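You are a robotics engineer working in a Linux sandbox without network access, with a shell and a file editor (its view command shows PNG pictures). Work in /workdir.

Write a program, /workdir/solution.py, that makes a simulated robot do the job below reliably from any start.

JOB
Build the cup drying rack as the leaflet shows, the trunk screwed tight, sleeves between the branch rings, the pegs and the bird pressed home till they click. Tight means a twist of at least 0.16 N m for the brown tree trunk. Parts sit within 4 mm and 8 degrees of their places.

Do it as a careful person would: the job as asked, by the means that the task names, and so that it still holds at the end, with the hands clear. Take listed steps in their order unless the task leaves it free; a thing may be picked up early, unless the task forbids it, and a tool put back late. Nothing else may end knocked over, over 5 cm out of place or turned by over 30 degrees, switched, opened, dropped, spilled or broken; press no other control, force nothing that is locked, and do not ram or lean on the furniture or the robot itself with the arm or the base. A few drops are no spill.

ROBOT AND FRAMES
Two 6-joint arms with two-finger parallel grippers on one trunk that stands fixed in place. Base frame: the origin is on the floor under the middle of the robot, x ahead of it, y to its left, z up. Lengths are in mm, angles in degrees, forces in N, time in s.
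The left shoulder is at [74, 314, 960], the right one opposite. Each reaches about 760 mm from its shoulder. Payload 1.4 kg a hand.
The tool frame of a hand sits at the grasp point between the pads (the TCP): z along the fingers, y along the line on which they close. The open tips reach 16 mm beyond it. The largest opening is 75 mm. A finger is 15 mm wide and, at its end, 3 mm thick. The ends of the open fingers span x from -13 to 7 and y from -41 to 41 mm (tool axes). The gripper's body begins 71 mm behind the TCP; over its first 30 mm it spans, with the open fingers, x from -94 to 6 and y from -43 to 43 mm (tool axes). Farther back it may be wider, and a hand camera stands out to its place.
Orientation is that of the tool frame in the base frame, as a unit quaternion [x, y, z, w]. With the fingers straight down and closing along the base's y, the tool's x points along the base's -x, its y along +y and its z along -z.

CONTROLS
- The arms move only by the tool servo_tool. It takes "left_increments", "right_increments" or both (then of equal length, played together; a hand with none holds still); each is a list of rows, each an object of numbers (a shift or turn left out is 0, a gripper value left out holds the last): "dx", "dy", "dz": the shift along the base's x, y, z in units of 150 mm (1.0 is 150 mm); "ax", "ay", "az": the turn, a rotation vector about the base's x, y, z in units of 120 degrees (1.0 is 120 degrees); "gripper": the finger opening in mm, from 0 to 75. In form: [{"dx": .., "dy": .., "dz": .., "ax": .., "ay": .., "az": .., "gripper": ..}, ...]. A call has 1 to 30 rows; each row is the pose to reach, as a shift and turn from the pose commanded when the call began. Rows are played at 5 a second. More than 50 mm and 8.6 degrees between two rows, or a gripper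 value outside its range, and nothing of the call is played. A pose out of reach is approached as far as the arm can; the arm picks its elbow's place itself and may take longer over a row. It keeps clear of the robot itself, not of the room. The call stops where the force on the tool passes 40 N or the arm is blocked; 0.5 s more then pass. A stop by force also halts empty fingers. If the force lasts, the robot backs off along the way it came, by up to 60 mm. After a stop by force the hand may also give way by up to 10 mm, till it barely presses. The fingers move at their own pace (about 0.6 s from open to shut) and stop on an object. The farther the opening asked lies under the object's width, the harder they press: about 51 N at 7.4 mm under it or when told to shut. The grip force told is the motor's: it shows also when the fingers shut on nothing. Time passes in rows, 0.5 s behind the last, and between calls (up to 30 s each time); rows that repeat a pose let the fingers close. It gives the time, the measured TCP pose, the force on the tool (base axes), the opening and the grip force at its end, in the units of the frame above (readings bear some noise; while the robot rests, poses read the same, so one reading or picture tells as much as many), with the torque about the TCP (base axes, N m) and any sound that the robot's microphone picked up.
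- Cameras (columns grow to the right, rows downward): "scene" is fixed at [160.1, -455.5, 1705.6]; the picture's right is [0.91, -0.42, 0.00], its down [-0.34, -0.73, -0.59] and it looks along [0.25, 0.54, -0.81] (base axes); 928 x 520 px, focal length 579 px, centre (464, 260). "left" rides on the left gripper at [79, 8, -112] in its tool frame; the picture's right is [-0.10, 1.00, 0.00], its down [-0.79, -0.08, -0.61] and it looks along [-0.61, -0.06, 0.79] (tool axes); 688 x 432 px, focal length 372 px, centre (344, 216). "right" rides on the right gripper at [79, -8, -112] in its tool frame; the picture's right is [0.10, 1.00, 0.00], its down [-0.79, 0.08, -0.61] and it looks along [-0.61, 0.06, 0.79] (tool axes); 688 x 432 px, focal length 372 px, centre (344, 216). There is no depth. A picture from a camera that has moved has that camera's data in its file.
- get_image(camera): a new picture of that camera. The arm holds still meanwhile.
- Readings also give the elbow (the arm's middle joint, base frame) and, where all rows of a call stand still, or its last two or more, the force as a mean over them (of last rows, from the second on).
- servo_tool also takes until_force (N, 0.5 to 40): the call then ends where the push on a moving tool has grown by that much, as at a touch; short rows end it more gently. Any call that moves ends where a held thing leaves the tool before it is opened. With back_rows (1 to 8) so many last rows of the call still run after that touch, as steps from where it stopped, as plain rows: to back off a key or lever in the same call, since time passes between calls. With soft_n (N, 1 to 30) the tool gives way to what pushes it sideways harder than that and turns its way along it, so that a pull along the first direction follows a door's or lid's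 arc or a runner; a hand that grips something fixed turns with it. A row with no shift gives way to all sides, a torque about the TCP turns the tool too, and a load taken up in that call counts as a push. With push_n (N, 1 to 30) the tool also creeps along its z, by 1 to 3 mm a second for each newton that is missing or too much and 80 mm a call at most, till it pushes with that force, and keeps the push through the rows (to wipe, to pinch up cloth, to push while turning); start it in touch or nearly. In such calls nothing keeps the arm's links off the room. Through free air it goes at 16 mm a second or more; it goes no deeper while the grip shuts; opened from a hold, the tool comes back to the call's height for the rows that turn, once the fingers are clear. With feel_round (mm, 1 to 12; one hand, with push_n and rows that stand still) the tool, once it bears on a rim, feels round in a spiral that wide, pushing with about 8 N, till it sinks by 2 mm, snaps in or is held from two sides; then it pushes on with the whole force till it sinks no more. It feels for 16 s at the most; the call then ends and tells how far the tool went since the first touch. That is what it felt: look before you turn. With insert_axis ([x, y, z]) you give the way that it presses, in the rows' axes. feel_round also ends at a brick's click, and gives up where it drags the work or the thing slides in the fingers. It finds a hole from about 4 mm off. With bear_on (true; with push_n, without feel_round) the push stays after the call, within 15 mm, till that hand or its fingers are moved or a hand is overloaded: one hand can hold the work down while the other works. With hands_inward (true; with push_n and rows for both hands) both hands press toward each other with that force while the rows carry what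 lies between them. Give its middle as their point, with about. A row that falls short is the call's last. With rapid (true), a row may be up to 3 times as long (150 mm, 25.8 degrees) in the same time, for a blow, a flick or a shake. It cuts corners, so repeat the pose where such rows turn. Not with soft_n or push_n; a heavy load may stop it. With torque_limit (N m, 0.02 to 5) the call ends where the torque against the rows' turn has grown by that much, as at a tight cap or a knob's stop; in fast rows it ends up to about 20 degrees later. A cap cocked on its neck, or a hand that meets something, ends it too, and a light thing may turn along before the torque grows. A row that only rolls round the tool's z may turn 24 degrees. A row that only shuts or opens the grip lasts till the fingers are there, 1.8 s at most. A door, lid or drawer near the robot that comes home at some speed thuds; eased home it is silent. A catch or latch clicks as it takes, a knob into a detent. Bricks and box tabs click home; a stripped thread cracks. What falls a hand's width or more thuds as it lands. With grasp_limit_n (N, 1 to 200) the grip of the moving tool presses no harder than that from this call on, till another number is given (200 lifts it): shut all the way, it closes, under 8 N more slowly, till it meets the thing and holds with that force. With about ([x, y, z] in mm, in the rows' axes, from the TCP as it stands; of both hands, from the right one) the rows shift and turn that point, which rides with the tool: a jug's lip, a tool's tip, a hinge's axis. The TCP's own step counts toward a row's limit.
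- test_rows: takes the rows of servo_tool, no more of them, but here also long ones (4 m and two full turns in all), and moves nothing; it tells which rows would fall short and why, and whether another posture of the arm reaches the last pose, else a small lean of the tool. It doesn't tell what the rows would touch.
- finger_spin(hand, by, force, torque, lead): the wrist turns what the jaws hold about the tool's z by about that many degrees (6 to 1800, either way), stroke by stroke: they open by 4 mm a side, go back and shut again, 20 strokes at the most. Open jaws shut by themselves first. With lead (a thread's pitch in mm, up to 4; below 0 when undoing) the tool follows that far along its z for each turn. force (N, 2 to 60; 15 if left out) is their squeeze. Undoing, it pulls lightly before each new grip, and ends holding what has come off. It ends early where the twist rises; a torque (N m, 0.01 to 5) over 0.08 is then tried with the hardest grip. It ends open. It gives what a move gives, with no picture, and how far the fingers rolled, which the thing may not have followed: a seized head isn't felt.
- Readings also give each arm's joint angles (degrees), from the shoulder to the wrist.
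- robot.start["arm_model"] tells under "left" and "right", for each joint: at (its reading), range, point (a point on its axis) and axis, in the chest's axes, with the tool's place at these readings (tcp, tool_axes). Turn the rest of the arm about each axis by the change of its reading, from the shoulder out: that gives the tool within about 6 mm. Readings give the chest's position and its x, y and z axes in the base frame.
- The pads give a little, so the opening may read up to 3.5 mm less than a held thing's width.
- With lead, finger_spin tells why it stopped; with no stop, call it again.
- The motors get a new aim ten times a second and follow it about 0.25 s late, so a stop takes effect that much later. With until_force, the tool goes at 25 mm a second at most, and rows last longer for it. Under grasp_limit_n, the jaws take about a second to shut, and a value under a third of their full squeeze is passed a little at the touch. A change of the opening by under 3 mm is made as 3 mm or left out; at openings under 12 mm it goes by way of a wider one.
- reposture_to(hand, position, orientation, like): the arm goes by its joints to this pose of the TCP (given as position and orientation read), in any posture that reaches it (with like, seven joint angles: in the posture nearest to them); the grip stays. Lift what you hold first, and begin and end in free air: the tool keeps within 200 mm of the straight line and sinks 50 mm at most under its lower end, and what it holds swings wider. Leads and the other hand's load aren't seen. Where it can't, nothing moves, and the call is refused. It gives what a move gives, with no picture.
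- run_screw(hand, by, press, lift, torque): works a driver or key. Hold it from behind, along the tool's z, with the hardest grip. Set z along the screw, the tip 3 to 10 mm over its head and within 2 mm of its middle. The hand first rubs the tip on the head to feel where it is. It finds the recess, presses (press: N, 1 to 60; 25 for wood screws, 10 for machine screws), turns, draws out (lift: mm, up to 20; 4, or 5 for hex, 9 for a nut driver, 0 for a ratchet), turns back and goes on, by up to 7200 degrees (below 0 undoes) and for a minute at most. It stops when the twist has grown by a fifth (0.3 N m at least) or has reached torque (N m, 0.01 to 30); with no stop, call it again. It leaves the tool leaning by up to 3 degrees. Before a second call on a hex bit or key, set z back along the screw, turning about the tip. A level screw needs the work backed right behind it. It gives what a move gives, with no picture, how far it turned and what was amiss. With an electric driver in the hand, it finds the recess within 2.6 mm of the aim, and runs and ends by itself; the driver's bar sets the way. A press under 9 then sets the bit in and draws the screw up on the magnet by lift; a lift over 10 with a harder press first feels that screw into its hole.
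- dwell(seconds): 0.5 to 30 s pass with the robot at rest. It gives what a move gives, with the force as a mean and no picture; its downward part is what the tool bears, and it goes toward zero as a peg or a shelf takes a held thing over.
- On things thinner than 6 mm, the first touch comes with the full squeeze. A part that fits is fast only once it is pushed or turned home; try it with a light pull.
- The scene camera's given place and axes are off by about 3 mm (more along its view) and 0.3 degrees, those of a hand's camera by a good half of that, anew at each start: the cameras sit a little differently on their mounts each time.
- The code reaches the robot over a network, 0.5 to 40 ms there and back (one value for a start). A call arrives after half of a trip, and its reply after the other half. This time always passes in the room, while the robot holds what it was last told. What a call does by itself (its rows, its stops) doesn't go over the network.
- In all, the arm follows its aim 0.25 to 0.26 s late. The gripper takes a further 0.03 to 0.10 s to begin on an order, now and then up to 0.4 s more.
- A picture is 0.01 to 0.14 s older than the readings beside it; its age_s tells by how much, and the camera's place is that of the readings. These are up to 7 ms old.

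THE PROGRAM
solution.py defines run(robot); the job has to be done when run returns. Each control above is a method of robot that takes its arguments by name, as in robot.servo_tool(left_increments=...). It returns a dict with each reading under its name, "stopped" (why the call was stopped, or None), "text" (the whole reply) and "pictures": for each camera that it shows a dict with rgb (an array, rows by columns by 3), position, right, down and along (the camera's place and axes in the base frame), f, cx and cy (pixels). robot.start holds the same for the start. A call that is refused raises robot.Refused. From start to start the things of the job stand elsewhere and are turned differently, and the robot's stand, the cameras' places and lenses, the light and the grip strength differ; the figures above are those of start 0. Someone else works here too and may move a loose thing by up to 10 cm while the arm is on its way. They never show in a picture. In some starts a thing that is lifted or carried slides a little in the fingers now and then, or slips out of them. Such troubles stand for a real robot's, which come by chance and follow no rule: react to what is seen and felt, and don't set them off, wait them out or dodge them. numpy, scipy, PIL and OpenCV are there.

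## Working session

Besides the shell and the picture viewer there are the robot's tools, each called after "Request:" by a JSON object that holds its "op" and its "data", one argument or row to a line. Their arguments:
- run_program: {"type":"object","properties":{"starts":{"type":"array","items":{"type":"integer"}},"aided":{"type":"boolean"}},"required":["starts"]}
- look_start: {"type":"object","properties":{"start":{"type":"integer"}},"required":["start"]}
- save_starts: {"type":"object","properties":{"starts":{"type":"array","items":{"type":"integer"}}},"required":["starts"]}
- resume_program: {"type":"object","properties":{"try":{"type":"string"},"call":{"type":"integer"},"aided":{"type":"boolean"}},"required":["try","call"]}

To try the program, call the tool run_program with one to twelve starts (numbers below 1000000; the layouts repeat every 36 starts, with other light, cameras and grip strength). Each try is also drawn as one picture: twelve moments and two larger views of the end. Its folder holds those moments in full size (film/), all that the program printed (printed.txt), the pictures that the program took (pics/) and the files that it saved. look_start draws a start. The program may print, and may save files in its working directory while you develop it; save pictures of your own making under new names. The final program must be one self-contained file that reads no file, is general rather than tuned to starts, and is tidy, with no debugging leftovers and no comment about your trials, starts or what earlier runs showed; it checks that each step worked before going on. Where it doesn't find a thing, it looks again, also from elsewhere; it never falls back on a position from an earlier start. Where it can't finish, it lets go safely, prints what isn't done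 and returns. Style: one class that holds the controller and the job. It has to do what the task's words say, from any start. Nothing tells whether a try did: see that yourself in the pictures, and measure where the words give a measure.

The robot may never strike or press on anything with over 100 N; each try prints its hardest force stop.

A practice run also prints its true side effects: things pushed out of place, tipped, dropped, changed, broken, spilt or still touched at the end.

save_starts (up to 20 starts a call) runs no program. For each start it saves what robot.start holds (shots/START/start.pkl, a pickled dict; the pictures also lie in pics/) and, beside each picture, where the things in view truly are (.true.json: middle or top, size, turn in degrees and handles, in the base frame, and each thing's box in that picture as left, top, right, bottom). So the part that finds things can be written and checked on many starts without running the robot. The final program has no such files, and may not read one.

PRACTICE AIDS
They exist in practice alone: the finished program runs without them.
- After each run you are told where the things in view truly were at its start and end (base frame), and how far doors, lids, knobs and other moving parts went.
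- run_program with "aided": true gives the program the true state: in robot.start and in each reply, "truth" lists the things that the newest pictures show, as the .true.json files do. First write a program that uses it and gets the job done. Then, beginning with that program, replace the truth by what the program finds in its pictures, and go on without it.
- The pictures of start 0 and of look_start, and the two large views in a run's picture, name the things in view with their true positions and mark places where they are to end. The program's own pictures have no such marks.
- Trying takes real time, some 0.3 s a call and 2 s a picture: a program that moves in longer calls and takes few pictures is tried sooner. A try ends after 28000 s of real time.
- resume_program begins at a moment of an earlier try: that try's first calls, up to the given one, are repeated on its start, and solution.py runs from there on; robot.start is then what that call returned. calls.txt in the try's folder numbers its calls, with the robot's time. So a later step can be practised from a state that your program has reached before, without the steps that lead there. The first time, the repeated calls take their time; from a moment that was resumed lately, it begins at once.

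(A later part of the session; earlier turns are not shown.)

```bash
cd /workdir/dev; cat vis.py kit.py dbg.py harness.py M.py S.py cr.py
```

```text
# ---------------------------------------------------------------- pictures

# hue, half width of the hue band (degrees), least saturation
COLOURS = {"lawn": (90, 22, 0.22), "yellow": (48, 11, 0.50), "teal": (178, 24, 0.40), "green": (118, 20, 0.40),
           "orange": (29, 13, 0.55), "brown": (32, 14, 0.52), "pink": (338, 20, 0.22), "red": (2, 14, 0.55),
           "blue": (211, 16, 0.45), "purple": (274, 24, 0.25)}


SWELL = 0.4


def ramp(value, low, high):
    return np.clip((value - low) / (high - low), 0, 1)


def likeness(rgb, colour):
    """How much each pixel of a float picture looks like a named colour, from 0 to 1."""
    hue, saturation, value = np.moveaxis(cv2.cvtColor(rgb, cv2.COLOR_RGB2HSV), -1, 0)
    if colour == "white":
        return ramp(saturation, 0.50, 0.35) * ramp(value, 35, 60)
    if colour == "black":
        return ramp(value / np.percentile(value, 92), 0.36, 0.26)
    middle, width, least = COLOURS[colour]
    return (ramp(np.abs(wrap(hue - middle)), width + 4, width - 4)
            * ramp(saturation, least - 0.08, least + 0.08) * ramp(value, 22, 42))


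def make_view(picture, pose):
    rgb = cv2.GaussianBlur(np.asarray(picture["rgb"], np.float32), (0, 0), 0.7)
    return SimpleNamespace(rgb=rgb, pose=pose, f=picture["f"], centre=np.array([picture["cx"], picture["cy"]]) - 0.5,
                           hidden=np.zeros(rgb.shape[:2], np.uint8))


def pixels(view, seen):
    """Pixels of points that are given in the camera's frame."""
    return view.centre + view.f * seen[..., :2] / np.maximum(seen[..., 2:], 5.0)


def project(view, points):
    return pixels(view, apply(inv(view.pose), points))


def on_level(view, pixel, z):
    """Where the rays through pixels meet the level at height z."""
    pixel = np.asarray(pixel, float)
    ray = np.concatenate([(pixel - view.centre) / view.f, np.ones(pixel.shape[:-1] + (1,))], -1) @ view.pose[:3, :3].T
    return view.pose[:3, 3] + ray * (z - view.pose[2, 3]) / np.minimum(ray[..., 2:], -1e-3)


def paint(view, solids, pose, grow=0):
    """Mask of the pixels that solids cover."""
    mask = np.zeros(view.rgb.shape[:2], np.uint8)
    to_camera = inv(view.pose) @ pose
    for solid in solids:
        seen = apply(to_camera, solid)
        if seen[:, 2].max() > 10:
            cv2.fillConvexPoly(mask, cv2.convexHull(np.round(8 * pixels(view, seen)).astype(np.int32)), 1, shift=3)
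    return cv2.dilate(mask, np.ones((2 * grow + 1, 2 * grow + 1), np.uint8)) if grow else mask


def pick_out(mask, pixel, outside):
    col, row = np.round(pixel).astype(int).T
    inside = (col >= 2) & (row >= 2) & (col < mask.shape[1] - 2) & (row < mask.shape[0] - 2)
    return np.where(inside, mask[np.where(inside, row, 0), np.where(inside, col, 0)], outside)


def outline(view, shape, pose, hidden, most=None):
    """The visible edges of a shape: points in its own frame, and their outward directions in the picture."""
    to_camera = inv(view.pose) @ pose
    points, normals = [np.empty((0, 3))], [np.empty((0, 2))]
    for solid in shape.solids:
        seen = apply(to_camera, solid)
        if seen[:, 2].min() < 15:
            continue
        flat = pixels(view, seen)
        hull = cv2.convexHull(flat.astype(np.float32), returnPoints=False).ravel()
        following = np.roll(hull, -1)
        side = flat[following] - flat[hull]
        length = norm(side, axis=1) + 1e-9
        ends = np.cumsum(length)
        along = np.arange(1.0, ends[-1], max(2.5, ends[-1] / 200))
        k = np.searchsorted(ends, along)
        part = (1 - (ends[k] - along) / length[k])[:, None]
        points.append(solid[hull[k]] * (1 - part) + solid[following[k]] * part)
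        normals.append(np.column_stack([side[k, 1], -side[k, 0]]) / length[k, None])
    points, normals = np.vstack(points), np.vstack(normals)
    if shape.solids:
        free = pick_out(paint(view, shape.solids, pose), pixels(view, apply(to_camera, points)) + 2.2 * normals, 1) == 0
        points, normals = points[free], normals[free]
    if len(shape.marks):
        spots, ways = shape.marks[:, :3], shape.marks[:, 3:]
        flat = pixels(view, apply(to_camera, spots))
        side = pixels(view, apply(to_camera, spots + 0.1 * np.cross(Z, ways))) - flat
        across = np.column_stack([side[:, 1], -side[:, 0]]) / (norm(side, axis=1, keepdims=True) + 1e-9)
        across *= np.sign(((pixels(view, apply(to_camera, spots + 0.1 * ways)) - flat) * across).sum(1))[:, None]
        points, normals = np.vstack([points, spots]), np.vstack([normals, across])
    if hidden is None:
        return points[::1 + len(points) // most], normals[::1 + len(points) // most]
    seen = apply(to_camera, points)
    free = (pick_out(hidden, pixels(view, seen), 1) == 0) & (seen[:, 2] > 15)
    return points[free], normals[free]


def find_edges(view, flat, normals, reach, colour, keep=4):
    """The likeliest edges of a colour along each normal: their offsets in pixels and their weights."""
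    steps = np.arange(-reach - 6, reach + 3.01, 0.5)
    grid = (flat[:, None] + steps[None, :, None] * normals[:, None]).astype(np.float32)
    side = np.column_stack([normals[:, 1], -normals[:, 0]]).astype(np.float32)[:, None]
    rgb = sum(cv2.remap(view.rgb, grid + k * side, None, cv2.INTER_LINEAR, borderMode=cv2.BORDER_REPLICATE)
              for k in (-1, 0, 1)) / 3

    def at(values, distance):
        """Values that many pixels outside each candidate edge."""
        return np.roll(values, -int(2 * distance), axis=1)[:, 12:-6]

    before, here, after = (norm(at(rgb, k + 1) - at(rgb, k - 1), axis=-1) for k in (-0.5, 0, 0.5))
    like, contrast = likeness(rgb, colour), here / (at(rgb, 0).mean(-1) + 25)
    # Towards its outline a glossy part takes on the tint of what is near it.
    inner, outer = np.max([at(like, -1.5), at(like, -2.5), 0.8 * at(like, -4), 0.6 * at(like, -6)], axis=0), at(like, 2.5)
    if colour == "white":
        pale = rgb.min(-1) / (rgb.max(-1) + 5)
        inner, outer = np.maximum(inner, ramp(at(pale, -2) - at(pale, 2), 0.05, 0.15)), 0.0
    weight = ((here >= before) & (here > after)) * contrast ** 2 / (contrast ** 2 + 0.09 ** 2) * inner * (1 - 0.5 * outer)
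    offset = steps[12:-6] + 0.25 * (before - after) / np.minimum(before - 2 * here + after, -1e-6)
    best = np.argsort(-weight, axis=1)[:, :keep]
    return np.take_along_axis(offset, best, 1), np.take_along_axis(weight, best, 1)


def spread(shifts, turns, frame=np.eye(4)):
    """Doubt about a pose, as a factor of its covariance: standard shifts along and turns about the axes of a frame."""
    factor = np.zeros((6, 6))
    factor[:3, :3], factor[3:, 3:] = frame[:3, :3] * shifts, frame[:3, :3] * turns
    factor[:3, 3:] = np.cross(frame[:3, 3], np.radians(factor[3:, 3:]).T).T
    return factor


def summed(*doubts):
    both = np.hstack(doubts)
    return np.linalg.cholesky(both @ both.T + 1e-9 * np.eye(6))


def fit(view, shape, pose, doubt, hidden=None, draws=1500):
    """Moves a shape, within the doubt about its pose, till its outline lies on the picture's edges.

    Gives the pose, the share of the outline that found an edge, the number of such points and the doubt left.
    """
    hidden = view.hidden if hidden is None else hidden
    result = SimpleNamespace(pose=pose, share=0.0, count=0, doubt=doubt, swell=0.0)
    doubt = np.column_stack([doubt, np.zeros(6)])  # the last unknown is how far blur swells the outline
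    state, size = np.zeros(doubt.shape[1]), doubt.shape[1]
    for stage, widths in enumerate(((2.0, 1.5), (1.5, 1.0, 0.8), (0.8, 0.6, 0.6))):
        now = pose @ to_pose(doubt @ state)
        points, normals = outline(view, shape, now, hidden)
        if len(points) < 12:
            return result
        nearby = inv(view.pose) @ pose @ to_pose((state + 0.01 * np.vstack([np.zeros(size), np.eye(size)])) @ doubt.T)
        flats = pixels(view, apply(nearby, points))
        slope = ((flats[1:] - flats[0]) * normals).sum(-1).T / 0.01
        range_px = np.median(norm(slope, axis=1))
        reach = int(np.clip(3 * range_px, 4, 30)) if stage == 0 else 4
        slope[:, -1] = SWELL
        offset, weight = find_edges(view, flats[0] + SWELL * state[-1] * normals, normals, reach, shape.colour, 6 if stage == 0 else 3)
        step = np.zeros(size)
        if stage == 0 and range_px > 0.7:
            some = slice(None, None, 1 + len(points) // 160)
            scale, dice = 1.2, np.random.default_rng(0)
            for width in (max(1.5, range_px / 3), max(1.2, range_px / 7)):
                trials = step + scale * dice.standard_normal((draws, size))
                trials[0] = step
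                miss = (trials @ slope[some].T)[..., None] - offset[some]
                score = (weight[some] * np.exp(-0.5 * (miss / width) ** 2)).max(-1).mean(-1)
                step, scale = trials[np.argmax(score - 0.004 * (trials ** 2).sum(1))], 0.35
        for width in widths:
            miss = offset - (slope @ step)[:, None]
            trust = weight * np.exp(-0.25 * (miss / width) ** 2)
            best = np.arange(len(miss)), trust.argmax(1)
            weights = trust[best] * min(1.0, 150 / len(points))
            normal = slope.T @ (slope * weights[:, None]) + np.eye(size)
            step = np.linalg.solve(normal, slope.T @ (weights * offset[best]) - state)
        state = state + step
    found = (weight * (np.abs(offset - (slope @ step)[:, None]) < 1.2)).max(1) > 0.3
    return SimpleNamespace(pose=pose @ to_pose(doubt @ state), share=found.mean(), count=int(found.sum()),
                           doubt=doubt[:, :-1] @ np.linalg.cholesky(inv(normal)[:-1, :-1]), swell=SWELL * state[-1])


def proposals(view, shape, rests, wanted, count):
    """Poses at which a shape may rest: its outline is slid over the parts of the picture that have its colour.

    rests are the ways of resting, as poses over the origin; wanted tells which places count.
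    """
    like = likeness(view.rgb, shape.colour) * (view.hidden == 0)
    soft = cv2.GaussianBlur(view.rgb, (0, 0), 0.8)
    level = soft.mean(-1, keepdims=True) + 25
    slopes = [cv2.Sobel(soft, cv2.CV_32F, 1 - k, k) / (4 * level) for k in (0, 1)]
    edges = np.stack([norm(np.cos(a) * slopes[0] + np.sin(a) * slopes[1], axis=-1) for a in np.arange(8) * np.pi / 8])
    edges = np.where(view.hidden, 0.3, edges ** 2 / (edges ** 2 + 0.12 ** 2)).astype(np.float32)
    like = np.where(view.hidden, 1.0, like).astype(np.float32)
    size = np.array(like.shape[::-1])
    slides = np.stack(np.meshgrid(*[np.arange(-24, 25, 2)] * 2), -1).reshape(-1, 2)
    cells = cv2.resize(like * (view.hidden == 0), tuple(size // 40), interpolation=cv2.INTER_AREA)
    middle, found = shape.points.mean(0), []
    for cell in np.argwhere(cells > 0.02):
        seed = (cell[::-1] + 0.5) * size / (size // 40)
        for rest in rests:
            centre = apply(rest, middle)
            places = on_level(view, seed + slides, centre[2]) - centre
            if not wanted(places[len(slides) // 2] + centre):
                continue
            pose = shift(*places[len(slides) // 2]) @ rest
            points, normals = outline(view, shape, pose, None, 70)
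            if len(points) < 20:
                continue
            flat = project(view, apply(pose, points))
            way = np.round(np.arctan2(normals[:, 1], normals[:, 0]) * 8 / np.pi).astype(int) % 8
            on, within, without = (np.round(flat + k * normals + slides[:, None]).astype(int) for k in (0, -2.5, 3))
            inside = ((on > 3) & (on < size - 4)).all(-1)
            on, within, without = (np.clip(spots, 0, size - 1) for spots in (on, within, without))
            score = edges[way, on[..., 1], on[..., 0]] * like[within[..., 1], within[..., 0]]
            if shape.colour != "white":
                score *= 1 - 0.5 * like[without[..., 1], without[..., 0]]
            score = np.where(inside, score, 0.15).mean(1)
            found.append((score.max(), shift(*places[score.argmax()]) @ rest))
    chosen = []
    for score, pose in sorted(found, key=lambda entry: -entry[0]):
        if score > 0.25 and len(chosen) < count and all(
                norm(to_vector(inv(pose) @ other) * (1, 1, 1, 0.3, 0.3, 0.3)) > 8 for other in chosen):
            chosen.append(pose)
    return chosen


def top_down(view, values, z, xs, ys):
    """A map of picture values on the level z; 0 where that is hidden or out of view."""
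    grid = np.stack([*np.meshgrid(xs, ys), np.full((len(ys), len(xs)), z)], -1)
    flat = project(view, grid).astype(np.float32)
    return cv2.remap(np.where(view.hidden, 0, values).astype(np.float32), flat, None, cv2.INTER_LINEAR)


def best_rectangle(chart, xs, ys, half, yaws):
    """The place and yaw at which a rectangle covers the largest sum of a map."""
    cell, best = xs[1] - xs[0], (-np.inf, None)
    span = np.arange(-int(norm(half) / cell) - 1, int(norm(half) / cell) + 2) * cell
    grid = np.stack([*np.meshgrid(span, span), np.zeros((len(span),) * 2)], -1)
    for yaw in yaws:
        inside = ramp(half - np.abs(apply(turn(2, -yaw), grid)[..., :2]), -cell / 2, cell / 2).prod(-1)
        _, score, _, (col, row) = cv2.minMaxLoc(cv2.filter2D(chart, -1, inside, borderType=cv2.BORDER_CONSTANT))
        if score > best[0]:
            best = score, shift(xs[col], ys[row]) @ turn(2, yaw)
    return best[0] * cell ** 2 / (4 * half.prod()), best[1]


# ---------------------------------------------------------------- the kit and the leaflet

TABLE, TRAY_FLOOR, TRAY_RIM, BASE_TOP = 745.0, 749.0, 762.0, 765.0
TRAYS = {"left": ("purple", np.array([146.0, 108.5])), "right": ("black", np.array([146.0, 118.5]))}
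TRUNK_TOP = 172.0


def kind(name, hand, shape, thick, pinch, depth, tilts, *, standing=None, period=5, gap=16.0,
         snaps=False, sides=None, slant=0.0, higher=0.0):
    """A sort of part and how it is handled.

    thick is its width between the pads, which hold it pinch above its foot and depth beyond the TCP; gap is the
    further opening on the way to it. tilts are the least, best and greatest tilt of the hand, and sides the yaws of
    the hand that fit its faces. It looks the same after a turn by period, and like standing where it stands.
    """
    return SimpleNamespace(name=name, hand=hand, shape=shape, thick=thick, pinch=pinch, depth=depth, tilts=tilts,
                           standing=standing or shape, period=period, gap=gap, snaps=snaps, sides=sides,
                           slant=slant, higher=higher)


TRUNK = kind("trunk", "right", trunk_model(), 11.6, (112, 112), 0, (5, 10, 45), gap=32)
YELLOW = kind("yellow peg", "left", peg_model("yellow", 61), 11.9, (47, 47), 0, (10, 22, 45), snaps=True,
              standing=peg_model("yellow", 61, planted=True))
TEAL = kind("teal peg", "left", peg_model("teal", 106), 11.9, (58, 86), 0, (10, 20, 45), snaps=True,
            standing=peg_model("teal", 106, planted=True))
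HOOP = kind("hoop", "left", hoop_model(), 12, (64, 64), 0, (0, 12, 25), standing=hoop_model(planted=True), period=180,
            sides=(90, 270))
HOLDER = kind("holder", "right", tube_model("blue", 20, 52, 17), 40, (40, 40), 3, (0, 10, 35), slant=13.0)
GREEN, ORANGE, PINK = (kind(colour + " ring", "right", ring_model(colour, reach), 28, (10.5, 10.5), 10.5, (0, 15, 40), period=90)
                       for colour, reach in (("green", 48.4), ("orange", 39.4), ("pink", 31.4)))
SLEEVE = kind("sleeve", "right", tube_model("brown", 11, 20, 6.3), 22, (14, 14), 9, (0, 15, 40))
BIRD = kind("bird", "right", bird_model(), 22.4, (13, 13), 6, (0, 15, 40), period=360, snaps=True, higher=13.0)

# Each step: the part, its place on the base, the height at which it enters and the height at which it sits.
LEAFLET = ([(TRUNK, STUD, 16.0, 0.0)]
           + [(YELLOW, hole, 0.0, -11.5) for hole in YELLOW_HOLES]
           + [(TEAL, hole, 0.0, -11.5) for hole in TEAL_HOLES]
           + [(HOOP, place, 0.0, -12.0) for place in HOOP_PLACES]
           + [(HOLDER, WELL, 0.0, -12.0)]
           + [(part, STUD, TRUNK_TOP, seat) for part, seat in
              ((GREEN, 80.0), (SLEEVE, 94.0), (ORANGE, 114.0), (SLEEVE, 128.0), (PINK, 148.0), (BIRD, 162.0))])

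FRICTION_LAG = np.array([0.35, 1.45, 0.7, 1.25, 1.1, 0.7])  # degrees by which each joint trails its aim
STIFFNESS = np.array([80.0, 80.0, 80.0, 10.0, 10.0, 10.0])  # N m per radian
IN_SIGHT = 33.0  # how far the tilt may swing a part's foot towards the camera before it leaves the picture
SHOULDER_ONLY = np.eye(6)[1]
STAND_FRONT, STAND_TOP = 166.0, 868.0  # the plate that carries the arms


def tray_rim(hand):
    """Points along the rim of a hand's tray."""
    corners = (TRAYS[hand][1] - 3) * np.array([(1, 1), (-1, 1), (-1, -1), (1, -1)])
    flat = np.linspace(corners, np.roll(corners, 1, axis=0), 60).reshape(-1, 2)
    return np.vstack([np.column_stack([flat, np.full(len(flat), z)]) for z in (TRAY_RIM - 6, TRAY_RIM)])


def out_of_sight(grasp, allowance=0.0):
    """Whether a part's foot leaves the hand camera's picture, given the hand's pose in the part's frame."""
    return inv(grasp)[..., 0, 3] > IN_SIGHT + 1 + allowance


def slanted(grasp, slant):
    """The lean of a part towards the camera's side, given the hand's pose in the part's frame."""
    side = turn(2, yaw_of(grasp))
    return side @ turn(1, slant) @ inv(side)


def yield_under(hand, joints, point, force, twist=0.0):
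    """How far the joints' aims must lead for the tool to exert a force at a point and a twist about the vertical."""
    slopes = jacobian(hand, joints, point)
    return np.degrees((np.degrees(slopes[:3].T @ force) / 1000 + slopes[5] * twist) / STIFFNESS)


np.set_printoptions(precision=2, suppress=True, linewidth=200)
def overlay(view, items, scale=2, crop=None, hidden=None):
    im = cv2.resize(np.clip(view.rgb, 0, 255).astype('u1')[:, :, ::-1], None, fx=scale, fy=scale, interpolation=cv2.INTER_CUBIC).copy()
    allp = []
    for shape, pose in items:
        P, N = outline(view, shape, pose, view.hidden if hidden is None else hidden)
        if not len(P): continue
        f = project(view, apply(pose, P)); allp.append(f)
        o, w = find_edges(view, f, N, 3, shape.colour, 3)
        ok = (w * (abs(o) < 1.2)).max(1) > .3
        for u, k in zip((f + .5) * scale, ok):
            cv2.circle(im, (int(u[0]), int(u[1])), 1 if scale > 2 else 0, (255, 0, 255) if k else (0, 0, 255), -1)
    if crop and allp:
        c = (np.vstack(allp).min(0) + np.vstack(allp).max(0)) / 2 * scale
        im = cv2.getRectSubPix(im, crop, (float(int(c[0])), float(int(c[1]))))
    return im
def tile(ims, cols, name='/workdir/z.png'):
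    ims = list(ims)
    while len(ims) % cols: ims.append(np.zeros_like(ims[0]))
    cv2.imwrite(name, np.vstack([np.hstack(ims[i:i + cols]) for i in range(0, len(ims), cols)]))


import pickle, os, glob, time, traceback, io
class Counted:
    def __init__(self, robot, n=0):
        self._r, self.n, self.start, self.Refused = robot, n, robot.start, robot.Refused
    def __getattr__(self, name):
        f = getattr(self._r, name)
        def call(*a, **k):
            self.n += 1
            return f(*a, **k)
        return call
ALLK = {s[0].name: s[0] for s in LEAFLET}
class P_(pickle.Pickler):
    def persistent_id(self, o): return o.name if isinstance(o, SimpleNamespace) and hasattr(o, 'pinch') and hasattr(o, 'tilts') else None
class U_(pickle.Unpickler):
    def persistent_load(self, n): return ALLK[n]
T0 = time.time(); LOGF = []; META = []
def _note(self, *a):
    if not LOGF: LOGF.append(open('log.txt', 'w'))
    print('%4d' % self.robot.n, *a, file=LOGF[0], flush=True)
def _keep(self, v):
    v.n = self.robot.n; META.append({**{k: x for k, x in vars(v).items() if k not in ('rgb', 'hidden')}, 'width': self.arms[v.hand].width, 'base': self.base, 'grasp': self.held and self.held.grasp, 'kind': self.held and self.held.kind.name, 'seated': [(p.kind.name, p.seat) for p in self.seated]})
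    pickle.dump(META, open('meta.pkl', 'wb'))
def _show(self, v, items):
    cv2.imwrite('o%04d.jpg' % v.n, overlay(v, items, 1))
def _checkpoint(self, tag):
    d = {k: v for k, v in self.__dict__.items() if k not in ('robot', 'reply', 'view', 'items', 'items2')}
    P_(open(f'state_{self.robot.n}.pkl', 'wb')).dump(d); self.note('CHECKPOINT', tag, 't=%.0f' % (time.time() - T0))
RackBuilder.note, RackBuilder.keep, RackBuilder.show, RackBuilder.checkpoint, RackBuilder.stop = _note, _keep, _show, _checkpoint, 99
RackBuilder.skip = ()
def restore(robot, folder, n):
    B = RackBuilder.__new__(RackBuilder); B.__dict__.update(U_(open(f'/workdir/runs/{folder}/state_{n}.pkl', 'rb')).load())
    B.robot = Counted(robot, n); B.read(robot.start); return B
def guarded(B, f):
    try: f()
    except Exception as e:
        B.note('CRASH', traceback.format_exc()[-900:]); print('CRASH', B.robot.n, repr(e))
    print('seated', len(B.seated), 'calls', B.robot.n, 'real %.0f' % (time.time() - T0))
TRUTHS = []
_old_getattr = Counted.__getattr__
def _ga(self, name):
    f = _old_getattr(self, name)
    def call(*a, **k):
        r = f(*a, **k)
        if name == 'get_image' and 'truth' in r:
            TRUTHS.append((self.n, r['truth'])); pickle.dump(TRUTHS, open('truth.pkl', 'wb'))
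        return r
    return call
Counted.__getattr__ = _ga
def score(B):
    r = B.robot.get_image(camera='scene')
    if 'truth' not in r: return
    T = list(r['truth']); names = {t['name'] for t in T}
    for n, tr in TRUTHS[::-1]:
        new = [t for t in tr if t['name'] not in names]; T += new; names |= {t['name'] for t in new}
    b = [t for t in T if 'base' in t['name']][0]; base = shift(*b['centre'][:2], 0) @ turn(2, b['yaw'])
    W = {'trunk': [(*STUD, 852)], 'yellow': [(*h, 784) for h in YELLOW_HOLES], 'teal': [(*h, 807) for h in TEAL_HOLES], 'hoop': [(*h, 788) for h in HOOP_PLACES],
         'holder': [(*WELL, 779)], 'green branch': [(*STUD, 858)], 'orange': [(*STUD, 892)], 'pink': [(*STUD, 926)], 'sleeve': [(*STUD, 869), (*STUD, 903)], 'bird': [(*STUD, 944.5)]}
    bad, info = [], []
    for t in T:
        k = [k for k in W if k in t['name']]
        if not k: continue
        k = k[-1]; p = apply(inv(base), t['centre']); e = min((p - w for w in W[k]), key=norm)
        y = wrap(t['yaw'] - b['yaw'], 90) if k in ('green branch', 'orange', 'pink', 'bird', 'hoop') else 0
        s = '%s %s y%.0f t%s' % (k[:6], e.round().astype(int).tolist(), y, t.get('tilt'))
        if k in ('green branch', 'orange', 'pink', 'bird'): info.append('%s%.0f' % (k[0], y))
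        if k == 'bird': info.append(str(e.round().astype(int).tolist()))
        if norm(e) > (3.2 if k != 'bird' else 6) or abs(y) > 6 or t.get('tilt', 0) > 5: bad.append(s)
    B.note('SCORE', len(T), 'BAD' if bad else 'ok', bad, *info)
import pickle,glob,time,sys,json
exec(''.join(open(f'/workdir/dev/{n}.py').read() for n in ('geo','shapes','vis','kit','dbg')))
ALLK = {s[0].name: s[0] for s in LEAFLET}
def mviews(folder):
    M=pickle.load(open(f'/workdir/runs/{folder}/meta.pkl','rb'))
    files=sorted(f for f in glob.glob(f'/workdir/runs/{folder}/pics/*.png') if not os.path.basename(f).startswith('000') and 'scene' not in f)
    files=files[-len(M):]
    out={}
    for m,f in zip(M,files):
        v=SimpleNamespace(**m); v.file=f; out[v.n]=v
    return out
import os
def ld(v):
    v.raw=cv2.imread(v.file)[:,:,::-1]
    v.rgb=cv2.GaussianBlur(v.raw.astype('f4'),(0,0),0.7); v.hidden=np.zeros(v.rgb.shape[:2],'u1'); v.hidden=paint(v,hand_solids(v.width),v.tool,5); return v
def bgr(v,s=1): return cv2.resize(np.clip(v.rgb,0,255).astype('u1')[:,:,::-1],None,fx=s,fy=s,interpolation=cv2.INTER_AREA)
exec(''.join(open(f'/workdir/dev/{n}.py').read() for n in ('geo','shapes','vis','kit','core','dbg','harness')))
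RackBuilder.note=lambda self,*a: print(*a)
RackBuilder.show=lambda *a: None
def state(folder,n):
    B = RackBuilder.__new__(RackBuilder); B.__dict__.update(U_(open(f'/workdir/runs/{folder}/state_{n}.pkl', 'rb')).load()); return B
# cr.py folder:n,n,... [x0 y0 w h scale cols]
import sys; A=sys.argv[1:]
exec(open('/workdir/dev/M.py').read())
x0,y0,w,h,s,cols=[float(a) for a in A[1:]] if len(A)>1 else (0,0,688,432,1,2)
x0,y0,w,h,cols=map(int,(x0,y0,w,h,cols)); ims=[]
for spec in A[0].split('+'):
    F,ns=spec.split(':'); V=None
    for n in ns.split(','):
        if n.startswith('r'):
            V=V or mviews(F); im=cv2.imread(V[int(n[1:])].file)
        else: im=cv2.imread(f'/workdir/runs/{F}/o{int(n):04d}.jpg')
        ims.append(cv2.resize(im[y0:y0+h,x0:x0+w],None,fx=s,fy=s,interpolation=cv2.INTER_CUBIC))
tile(ims,cols)
```

```bash
cd /workdir; python3 dev/cr.py 039_start40:565,r565+039_start52:513,r513+039_start43:576,r576+039_start64:548,r548 130 150 430 282 1.5 2; for s in 40 43 48 49; do grep -A3 "take green" runs/039_start$s/log.txt | cut -c1-200; done
```

```text
 557 take green ring [ 477. -288.  748.] tilt 20 z 20 [  2.  37. 107.  16.   1.   4.]
 559   seen 0.95/362 [ 5.7 -3.6 -2.9  0.2  0.4 -0.4]
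 562   grip 26.9 off [-0.8  0.5 -2.   0.3 -0.2  0.2] moved [ 0.1 -0.1  0.4]
 565   lifted held 0.03/7 w0.57 w0.58 w0.58 w0.23 w0.20 w0.28 w0.16 SLID by [ 1.4 -0.1  2.9 10.8 -0.3 -0.6] sw 0.1
 568 take green ring [ 511. -171.  748.] tilt 30 z 20 [ 19.  41. 102.  10.  13.  23.]
 570   seen 0.95/353 [ 2.4 -6.  -2.4 -0.   0.2 -0.5]
 573   grip 26.8 off [-2.2  1.9 -1.6 -0.2 -0.3 -0.2] moved [-0.2  0.3  0.4]
 576   lifted held 0.05/13 w0.55 w0.56 w0.56 w0.29 w0.45 w0.14 w0.18 SLID by [ 0.  -5.6  2.2  2.6 -0.8 -0.8] sw -0.3
 939 take green ring [ 628. -148.  748.] tilt 30 z 20 [16. 65. 55. 30.  6. 10.]
 941   seen 0.93/344 [ 5.4  2.9 -2.5 -0.4  0.  -0.4]
 944   grip 26.8 off [ 1.3 -2.8  1.8 -0.3  0.5  0.2] moved [-2.   0.4  0.7]
 947   lifted held 0.80/196 by [ 2.8  0.5  0.7 -1.5 -3.1  1.1] sw -0.2
 752 take green ring [ 604. -200.  748.] tilt 25 z 20 [11. 61. 63. 32.  5. 10.]
 754   seen 0.89/348 [-1.7  0.8 -2.8 -0.3 -0.1 -0.3]
 757   grip 26.8 off [-1.  -0.1 -0.9 -0.1 -0.2  0.2] moved [0.5 0.4 0.5]
 760   lifted held 0.27/70 w0.65 w0.51 w0.63 w0.24 w0.28 w0.15 w0.11 SLID by [ 0.8 -0.8  1.5  1.   2.7 -0.3] sw 0.2
```

View /workdir/z.png

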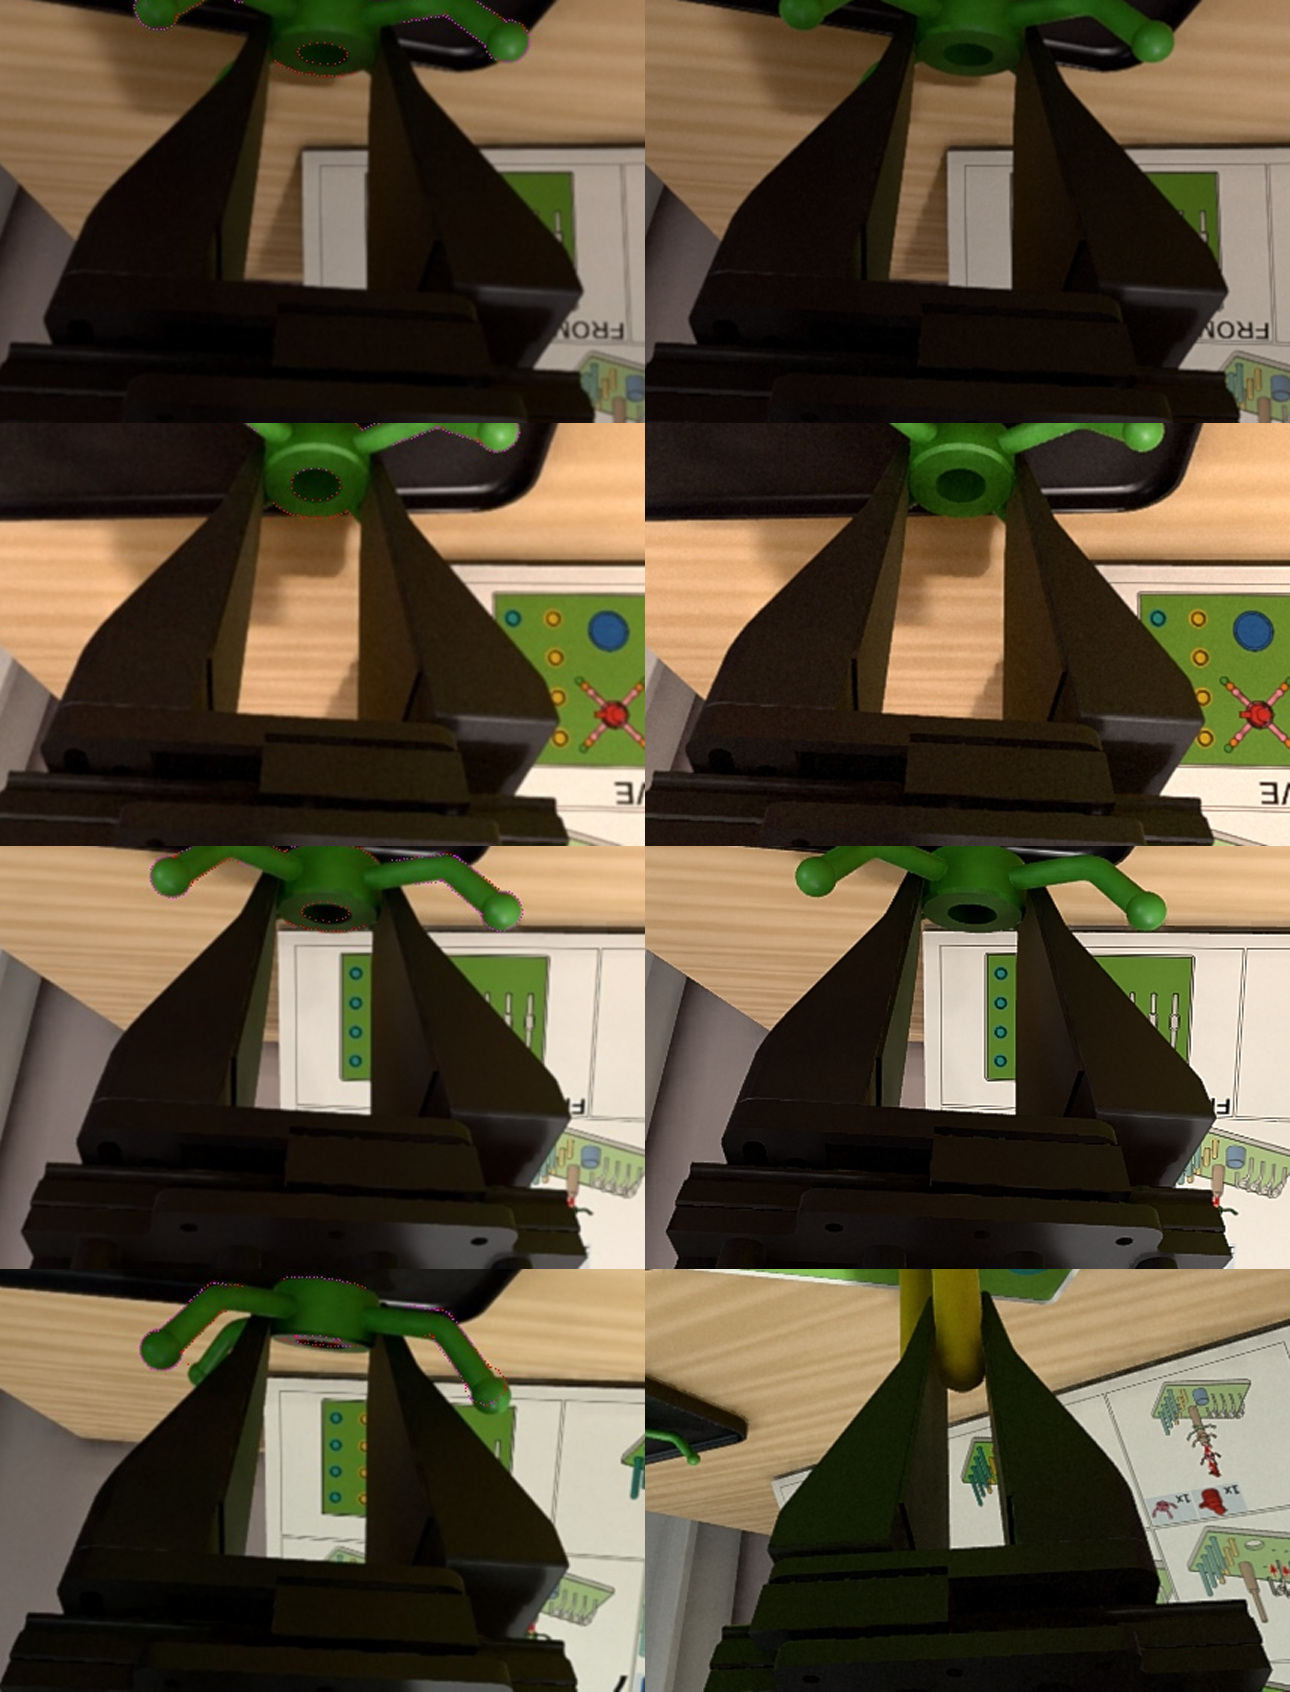

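```bash
cd /workdir; python3 dev/cr.py 039_start40:565+039_start52:513+039_start43:576+039_start64:548+039_start49:760+039_start48:947 170 60 360 200 2.4 2
```

```text
(no output)
```

View /workdir/z.png

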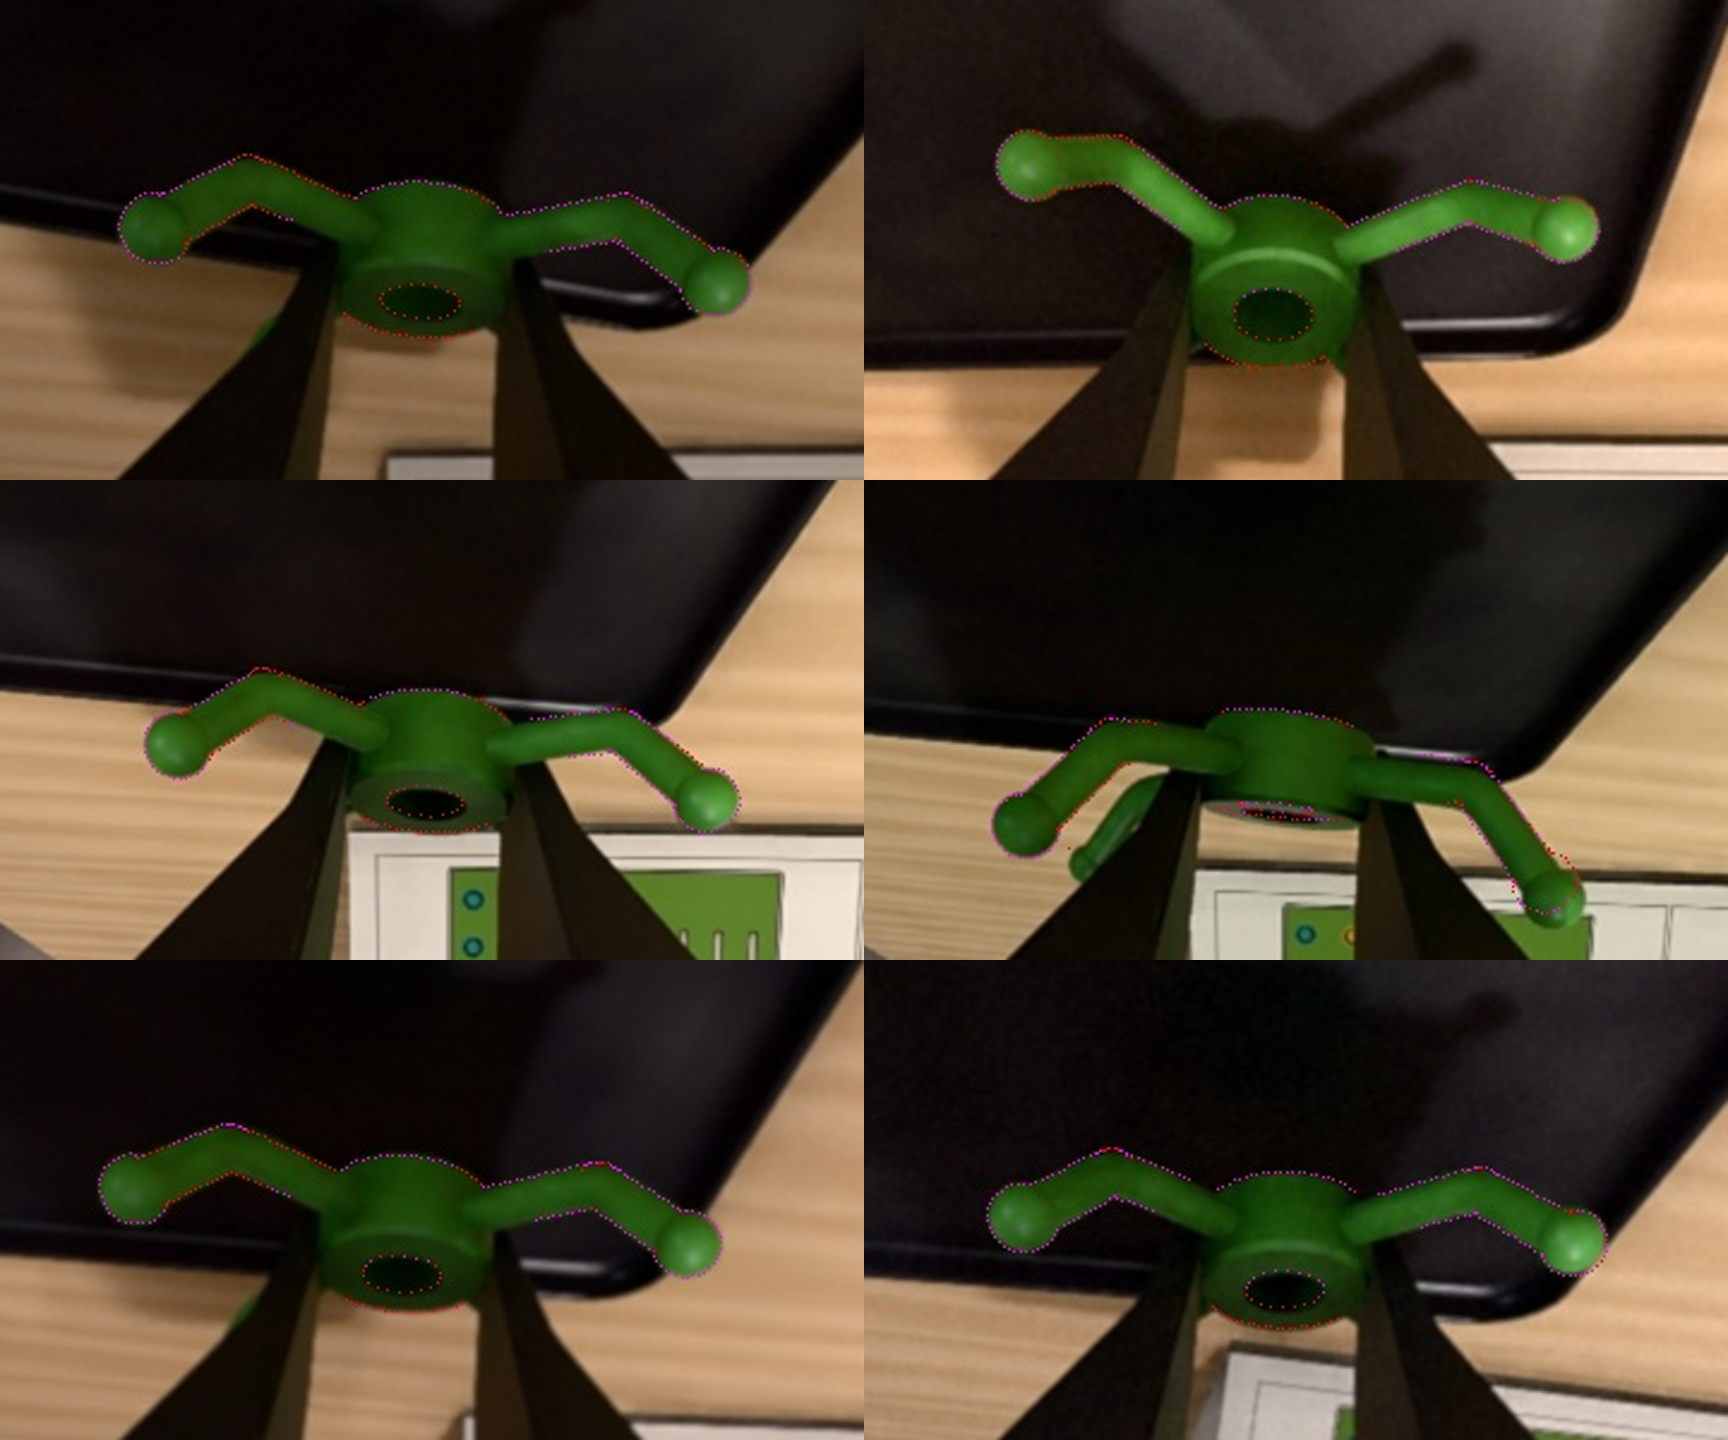

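```bash
cd /workdir; for c in green orange pink; do for s in 40 43 45 48 49 52 62 64; do grep -A3 "take $c" runs/039_start$s/log.txt | grep -v '^--' | tr '\n' ' ' | sed -e 's/  */ /g' -e 's/take [a-z]* ring \[[^]]*\]//' -e 's/ w0\.[0-9]*//g' -e 's/moved \[[^]]*\]//' | cut -c1-230 | sed "s/^/$c $s /"; echo; done; done | grep lifted
```

```text
green 40  557  tilt 20 z 20 [ 2. 37. 107. 16. 1. 4.] 559 seen 0.95/362 [ 5.7 -3.6 -2.9 0.2 0.4 -0.4] 562 grip 26.9 off [-0.8 0.5 -2. 0.3 -0.2 0.2]  565 lifted held 0.03/7 SLID by [ 1.4 -0.1 2.9 10.8 -0.3 -0.6] sw 0.1 
green 43  568  tilt 30 z 20 [ 19. 41. 102. 10. 13. 23.] 570 seen 0.95/353 [ 2.4 -6. -2.4 -0. 0.2 -0.5] 573 grip 26.8 off [-2.2 1.9 -1.6 -0.2 -0.3 -0.2]  576 lifted held 0.05/13 SLID by [ 0. -5.6 2.2 2.6 -0.8 -0.8] sw -0.3 
green 45 1075  tilt 35 z 19 [ 28. 41. 103. 4. 17. 25.] 1077 seen 0.87/335 [-0.6 -2.8 -2.9 -0. 0.6 -0.6] 1080 grip 26.6 off [ 0.1 2.6 -1.8 -0.3 -0.4 -0.1]  1083 lifted held 0.48/128 by [-0.6 0.9 0.1 0.8 -0.4 0.5] sw -0.3 
green 48  939  tilt 30 z 20 [16. 65. 55. 30. 6. 10.] 941 seen 0.93/344 [ 5.4 2.9 -2.5 -0.4 0. -0.4] 944 grip 26.8 off [ 1.3 -2.8 1.8 -0.3 0.5 0.2]  947 lifted held 0.80/196 by [ 2.8 0.5 0.7 -1.5 -3.1 1.1] sw -0.2 
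green 49  752  tilt 25 z 20 [11. 61. 63. 32. 5. 10.] 754 seen 0.89/348 [-1.7 0.8 -2.8 -0.3 -0.1 -0.3] 757 grip 26.8 off [-1. -0.1 -0.9 -0.1 -0.2 0.2]  760 lifted held 0.27/70 SLID by [ 0.8 -0.8 1.5 1. 2.7 -0.3] sw 0.2 
green 52  505  tilt 15 z 21 [-5. 47. 87. 31. 2. 6.] 507 seen 0.80/303 [-1.7 1.2 -2.7 -0. 0.1 -0.2] 510 grip 26.9 off [-1.2 0.5 -1.7 -0. -0.3 -0.1]  513 lifted held 0.30/78 SLID by [-0.1 -2.8 0.8 -0.7 0.1 -2.3] sw 0.0 
green 62 1074  tilt 20 z 20 [ 15. 36. 109. 16. 5. 14.] 1076 seen 0.98/351 [ 3.9 -1.7 -3.9 -0.4 -0. -0.9] 1079 grip 26.8 off [-1. 1.9 -2.4 -0.2 -0.5 -0.1]  1082 lifted held 0.12/32 SLID by [5.1 0.6 0.6 0.6 0.2 1.1] sw -0.1 
green 64  540  tilt 35 z 19 [24. 51. 86. 11. 13. 19.] 542 seen 0.92/354 [ 8.5 -1.3 -2.4 -0.4 -0.1 -1.1] 545 grip 27.2 off [ 0.6 2.4 -1.7 -0.2 0.1 -0.2]  548 lifted held 0.13/33 SLID by [ 1.6 -0. 1.7 1.3 13.4 -2. ] sw -0.3 
orange 40  612  tilt 20 z 20 [ 12. 22. 132. 7. 7. 21.] 614 seen 0.97/306 [ 1.8 -0.1 -0.6 -0.1 -0.2 -0.7] 617 grip 26.9 off [-1.1 0.2 -0.3 -0.1 -0.3 0. ]  620 lifted held 0.96/220 by [ 0.3 1.8 0.4 1.5 1.1 -0.5] sw -0.1 
orange 43  669  tilt 30 z 20 [ 28. 28. 126. 1. 17. 31.] 671 seen 0.97/319 [ 7.6 0.8 0.3 0.1 -0.2 -0.9] 674 grip 26.9 off [ 0.3 1.1 -1.3 -0.2 -0.2 0. ]  677 lifted held 0.96/208 by [ 1.5 0.5 0.3 1.5 -2.2 0.4] sw -0.3 
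orange 45 1145  tilt 35 z 19 [ 37. 29. 126. -4. 21. 33.] 1147 seen 0.96/338 [ 2.4 -1.2 0.3 -0.3 -0.3 -1.3] 1150 grip 26.6 off [ 0.6 -0.1 0.6 0.2 0.1 -0.1]  1153 lifted held 0.95/220 by [-1.7 -1. -0.6 -0.2 -0.1 0.1] sw -0.0 
orange 48 1017  tilt 30 z 20 [19. 44. 97. 10. 7. 13.] 1019 seen 0.97/308 [ 4.1 1.2 -1.9 -0.4 0.1 -0.6] 1022 grip 26.8 off [ 2.8 -2.2 1.1 0.2 0.3 -0. ]  1025 lifted held 0.92/166 by [ 1. 0.3 0.8 -1.5 2.2 0.8] sw -0.2 
orange 49  841  tilt 25 z 20 [ 14. 40. 102. 14. 6. 13.] 843 seen 0.97/313 [ 0.1 1.6 -1.4 -0.2 0.3 -0.3] 846 grip 26.8 off [ 0.6 0.2 -0.5 -0.2 0. 0. ]  849 lifted held 0.94/211 by [-1. 1. 0.2 -0. 0.1 0.2] sw 0.1 
orange 52  560  tilt 15 z 21 [ -4. 27. 124. 15. -0. -1.] 562 seen 0.98/301 [-2. 3.4 -0.8 -0. 0.2 -0.2] 565 grip 26.9 off [ 0.2 0.3 -0.3 -0.1 -0.2 0. ]  568 lifted held 0.98/213 by [-0.1 0.6 0.8 0.2 -0.3 0.1] sw -0.3 
orange 62 1132  tilt 20 z 20 [ 21. 21. 134. 6. 7. 20.] 1134 seen 0.97/298 [ 2.4 -1. -1.6 -0.3 -0.2 -0.8] 1137 grip 26.8 off [ 0.7 0.2 0.1 0.1 0.1 -0.2]  1140 lifted held 0.97/205 by [ 1.1 0.4 0.3 0. -0.5 -0.9] sw -0.4 
orange 64  748  tilt 35 z 19 [ 30. 36. 114. -1. 16. 24.] 750 seen 0.98/317 [ 2. -3.4 -1.2 -0.2 0.2 -0.6] 753 grip 26.6 off [-4. 1. -1.2 -0. -0.4 0.2]  756 lifted held 0.95/223 by [ 0.7 0.5 0.6 -0. 0.1 0.3] sw -0.3 
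pink 40  666  tilt 15 z 21 [-12. 25. 126. 14. -0. -1.] 668 seen 0.94/269 [ 2.6 -1.2 -1. 0.2 0.2 -0. ] 671 grip 26.5 off [-0.7 0.5 -0.5 -0.2 -0. 0.1]  674 lifted held 0.85/143 by [ 1.7 -1.8 0.9 1.3 -0.7 -2.5] sw -0.6 
pink 43  755  tilt 25 z 20 [ 5. 25. 129. 1. 5. 12.] 757 seen 0.94/276 [ 1. -4.8 -1.2 -0.1 0.5 -0.5] 760 grip 26.9 off [ 1.8 -1.6 -0.1 0.2 0.4 -0. ]  763 lifted held 0.71/94 SLID by [ 0.2 0.8 1.1 7. 1.3 -0.8] sw -0.3 
pink 45 1217  tilt 35 z 19 [ 14. 25. 135. -15. 5. 8.] 1219 seen 0.96/281 [-4. -0.5 -1.7 0. 0.7 -1. ] 1222 grip 26.5 off [-6.8 1.4 -6.4 -0.4 -0.6 0.1]  1225 lifted held 0.35/86 SLID by [-1.6 2.2 4.6 7.8 -0.8 9.7] sw -0.3 
pink 48 1120  tilt 30 z 20 [ 3. 45. 94. 10. -1. -1.] 1122 seen 0.95/278 [ 4. 4.3 -1.8 -0.5 0.2 -0.2] 1125 grip 26.8 off [ 1.6 -1.1 -0.4 0. 0. 0.1]  1128 lifted held 0.97/145 by [-0. 0.5 0.2 -1. -0.2 1.6] sw -0.1 
pink 49  896  tilt 25 z 20 [-2. 42. 98. 15. -1. -2.] 898 seen 0.94/294 [-1.1 1.4 -0.8 -0.1 0.6 -0.1] 901 grip 26.8 off [-0.8 -0.2 -1.5 -0.4 -0.3 0.1]  904 lifted held 0.92/150 by [-1. 1.2 -0.6 0.3 0.2 -0.2] sw 0.1 
pink 52  613  tilt 15 z 21 [-22. 34. 111. 21. -5. -19.] 615 seen 0.96/273 [-0. -0.2 -0.5 -0.3 -0. 0.1] 618 grip 26.6 off [ 0. -0.5 -1. 0. 0.1 0.3]  621 lifted held 0.91/153 by [ 1.3 -0.4 0.9 -0.2 -1.1 3.8] sw -0.3 
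pink 62 1184  tilt 20 z 20 [ -4. 21. 135. 5. -1. -3.] 1186 seen 0.95/275 [ 2. -4.7 -1.4 0.2 0.5 -0.3] 1189 grip 26.8 off [ 1.8 -0.9 -0.9 0.1 0.2 0. ]  1192 lifted held 0.93/144 by [ 0.2 0.7 -0.5 0.2 0.3 0. ] sw -0.3 
pink 64  936  tilt 35 z 19 [ 15. 32. 121. -8. 9. 13.] 938 seen 0.93/269 [ 1.4 -3.4 -1.7 -0.3 0.3 -1.1] 941 grip 26.6 off [-1.4 -0.9 -1.1 0.3 -0.6 0.1]  944 lifted held 0.13/22 by [-0.4 -1. 0.5 -0. -0.1 0. ] sw -0.0 
```

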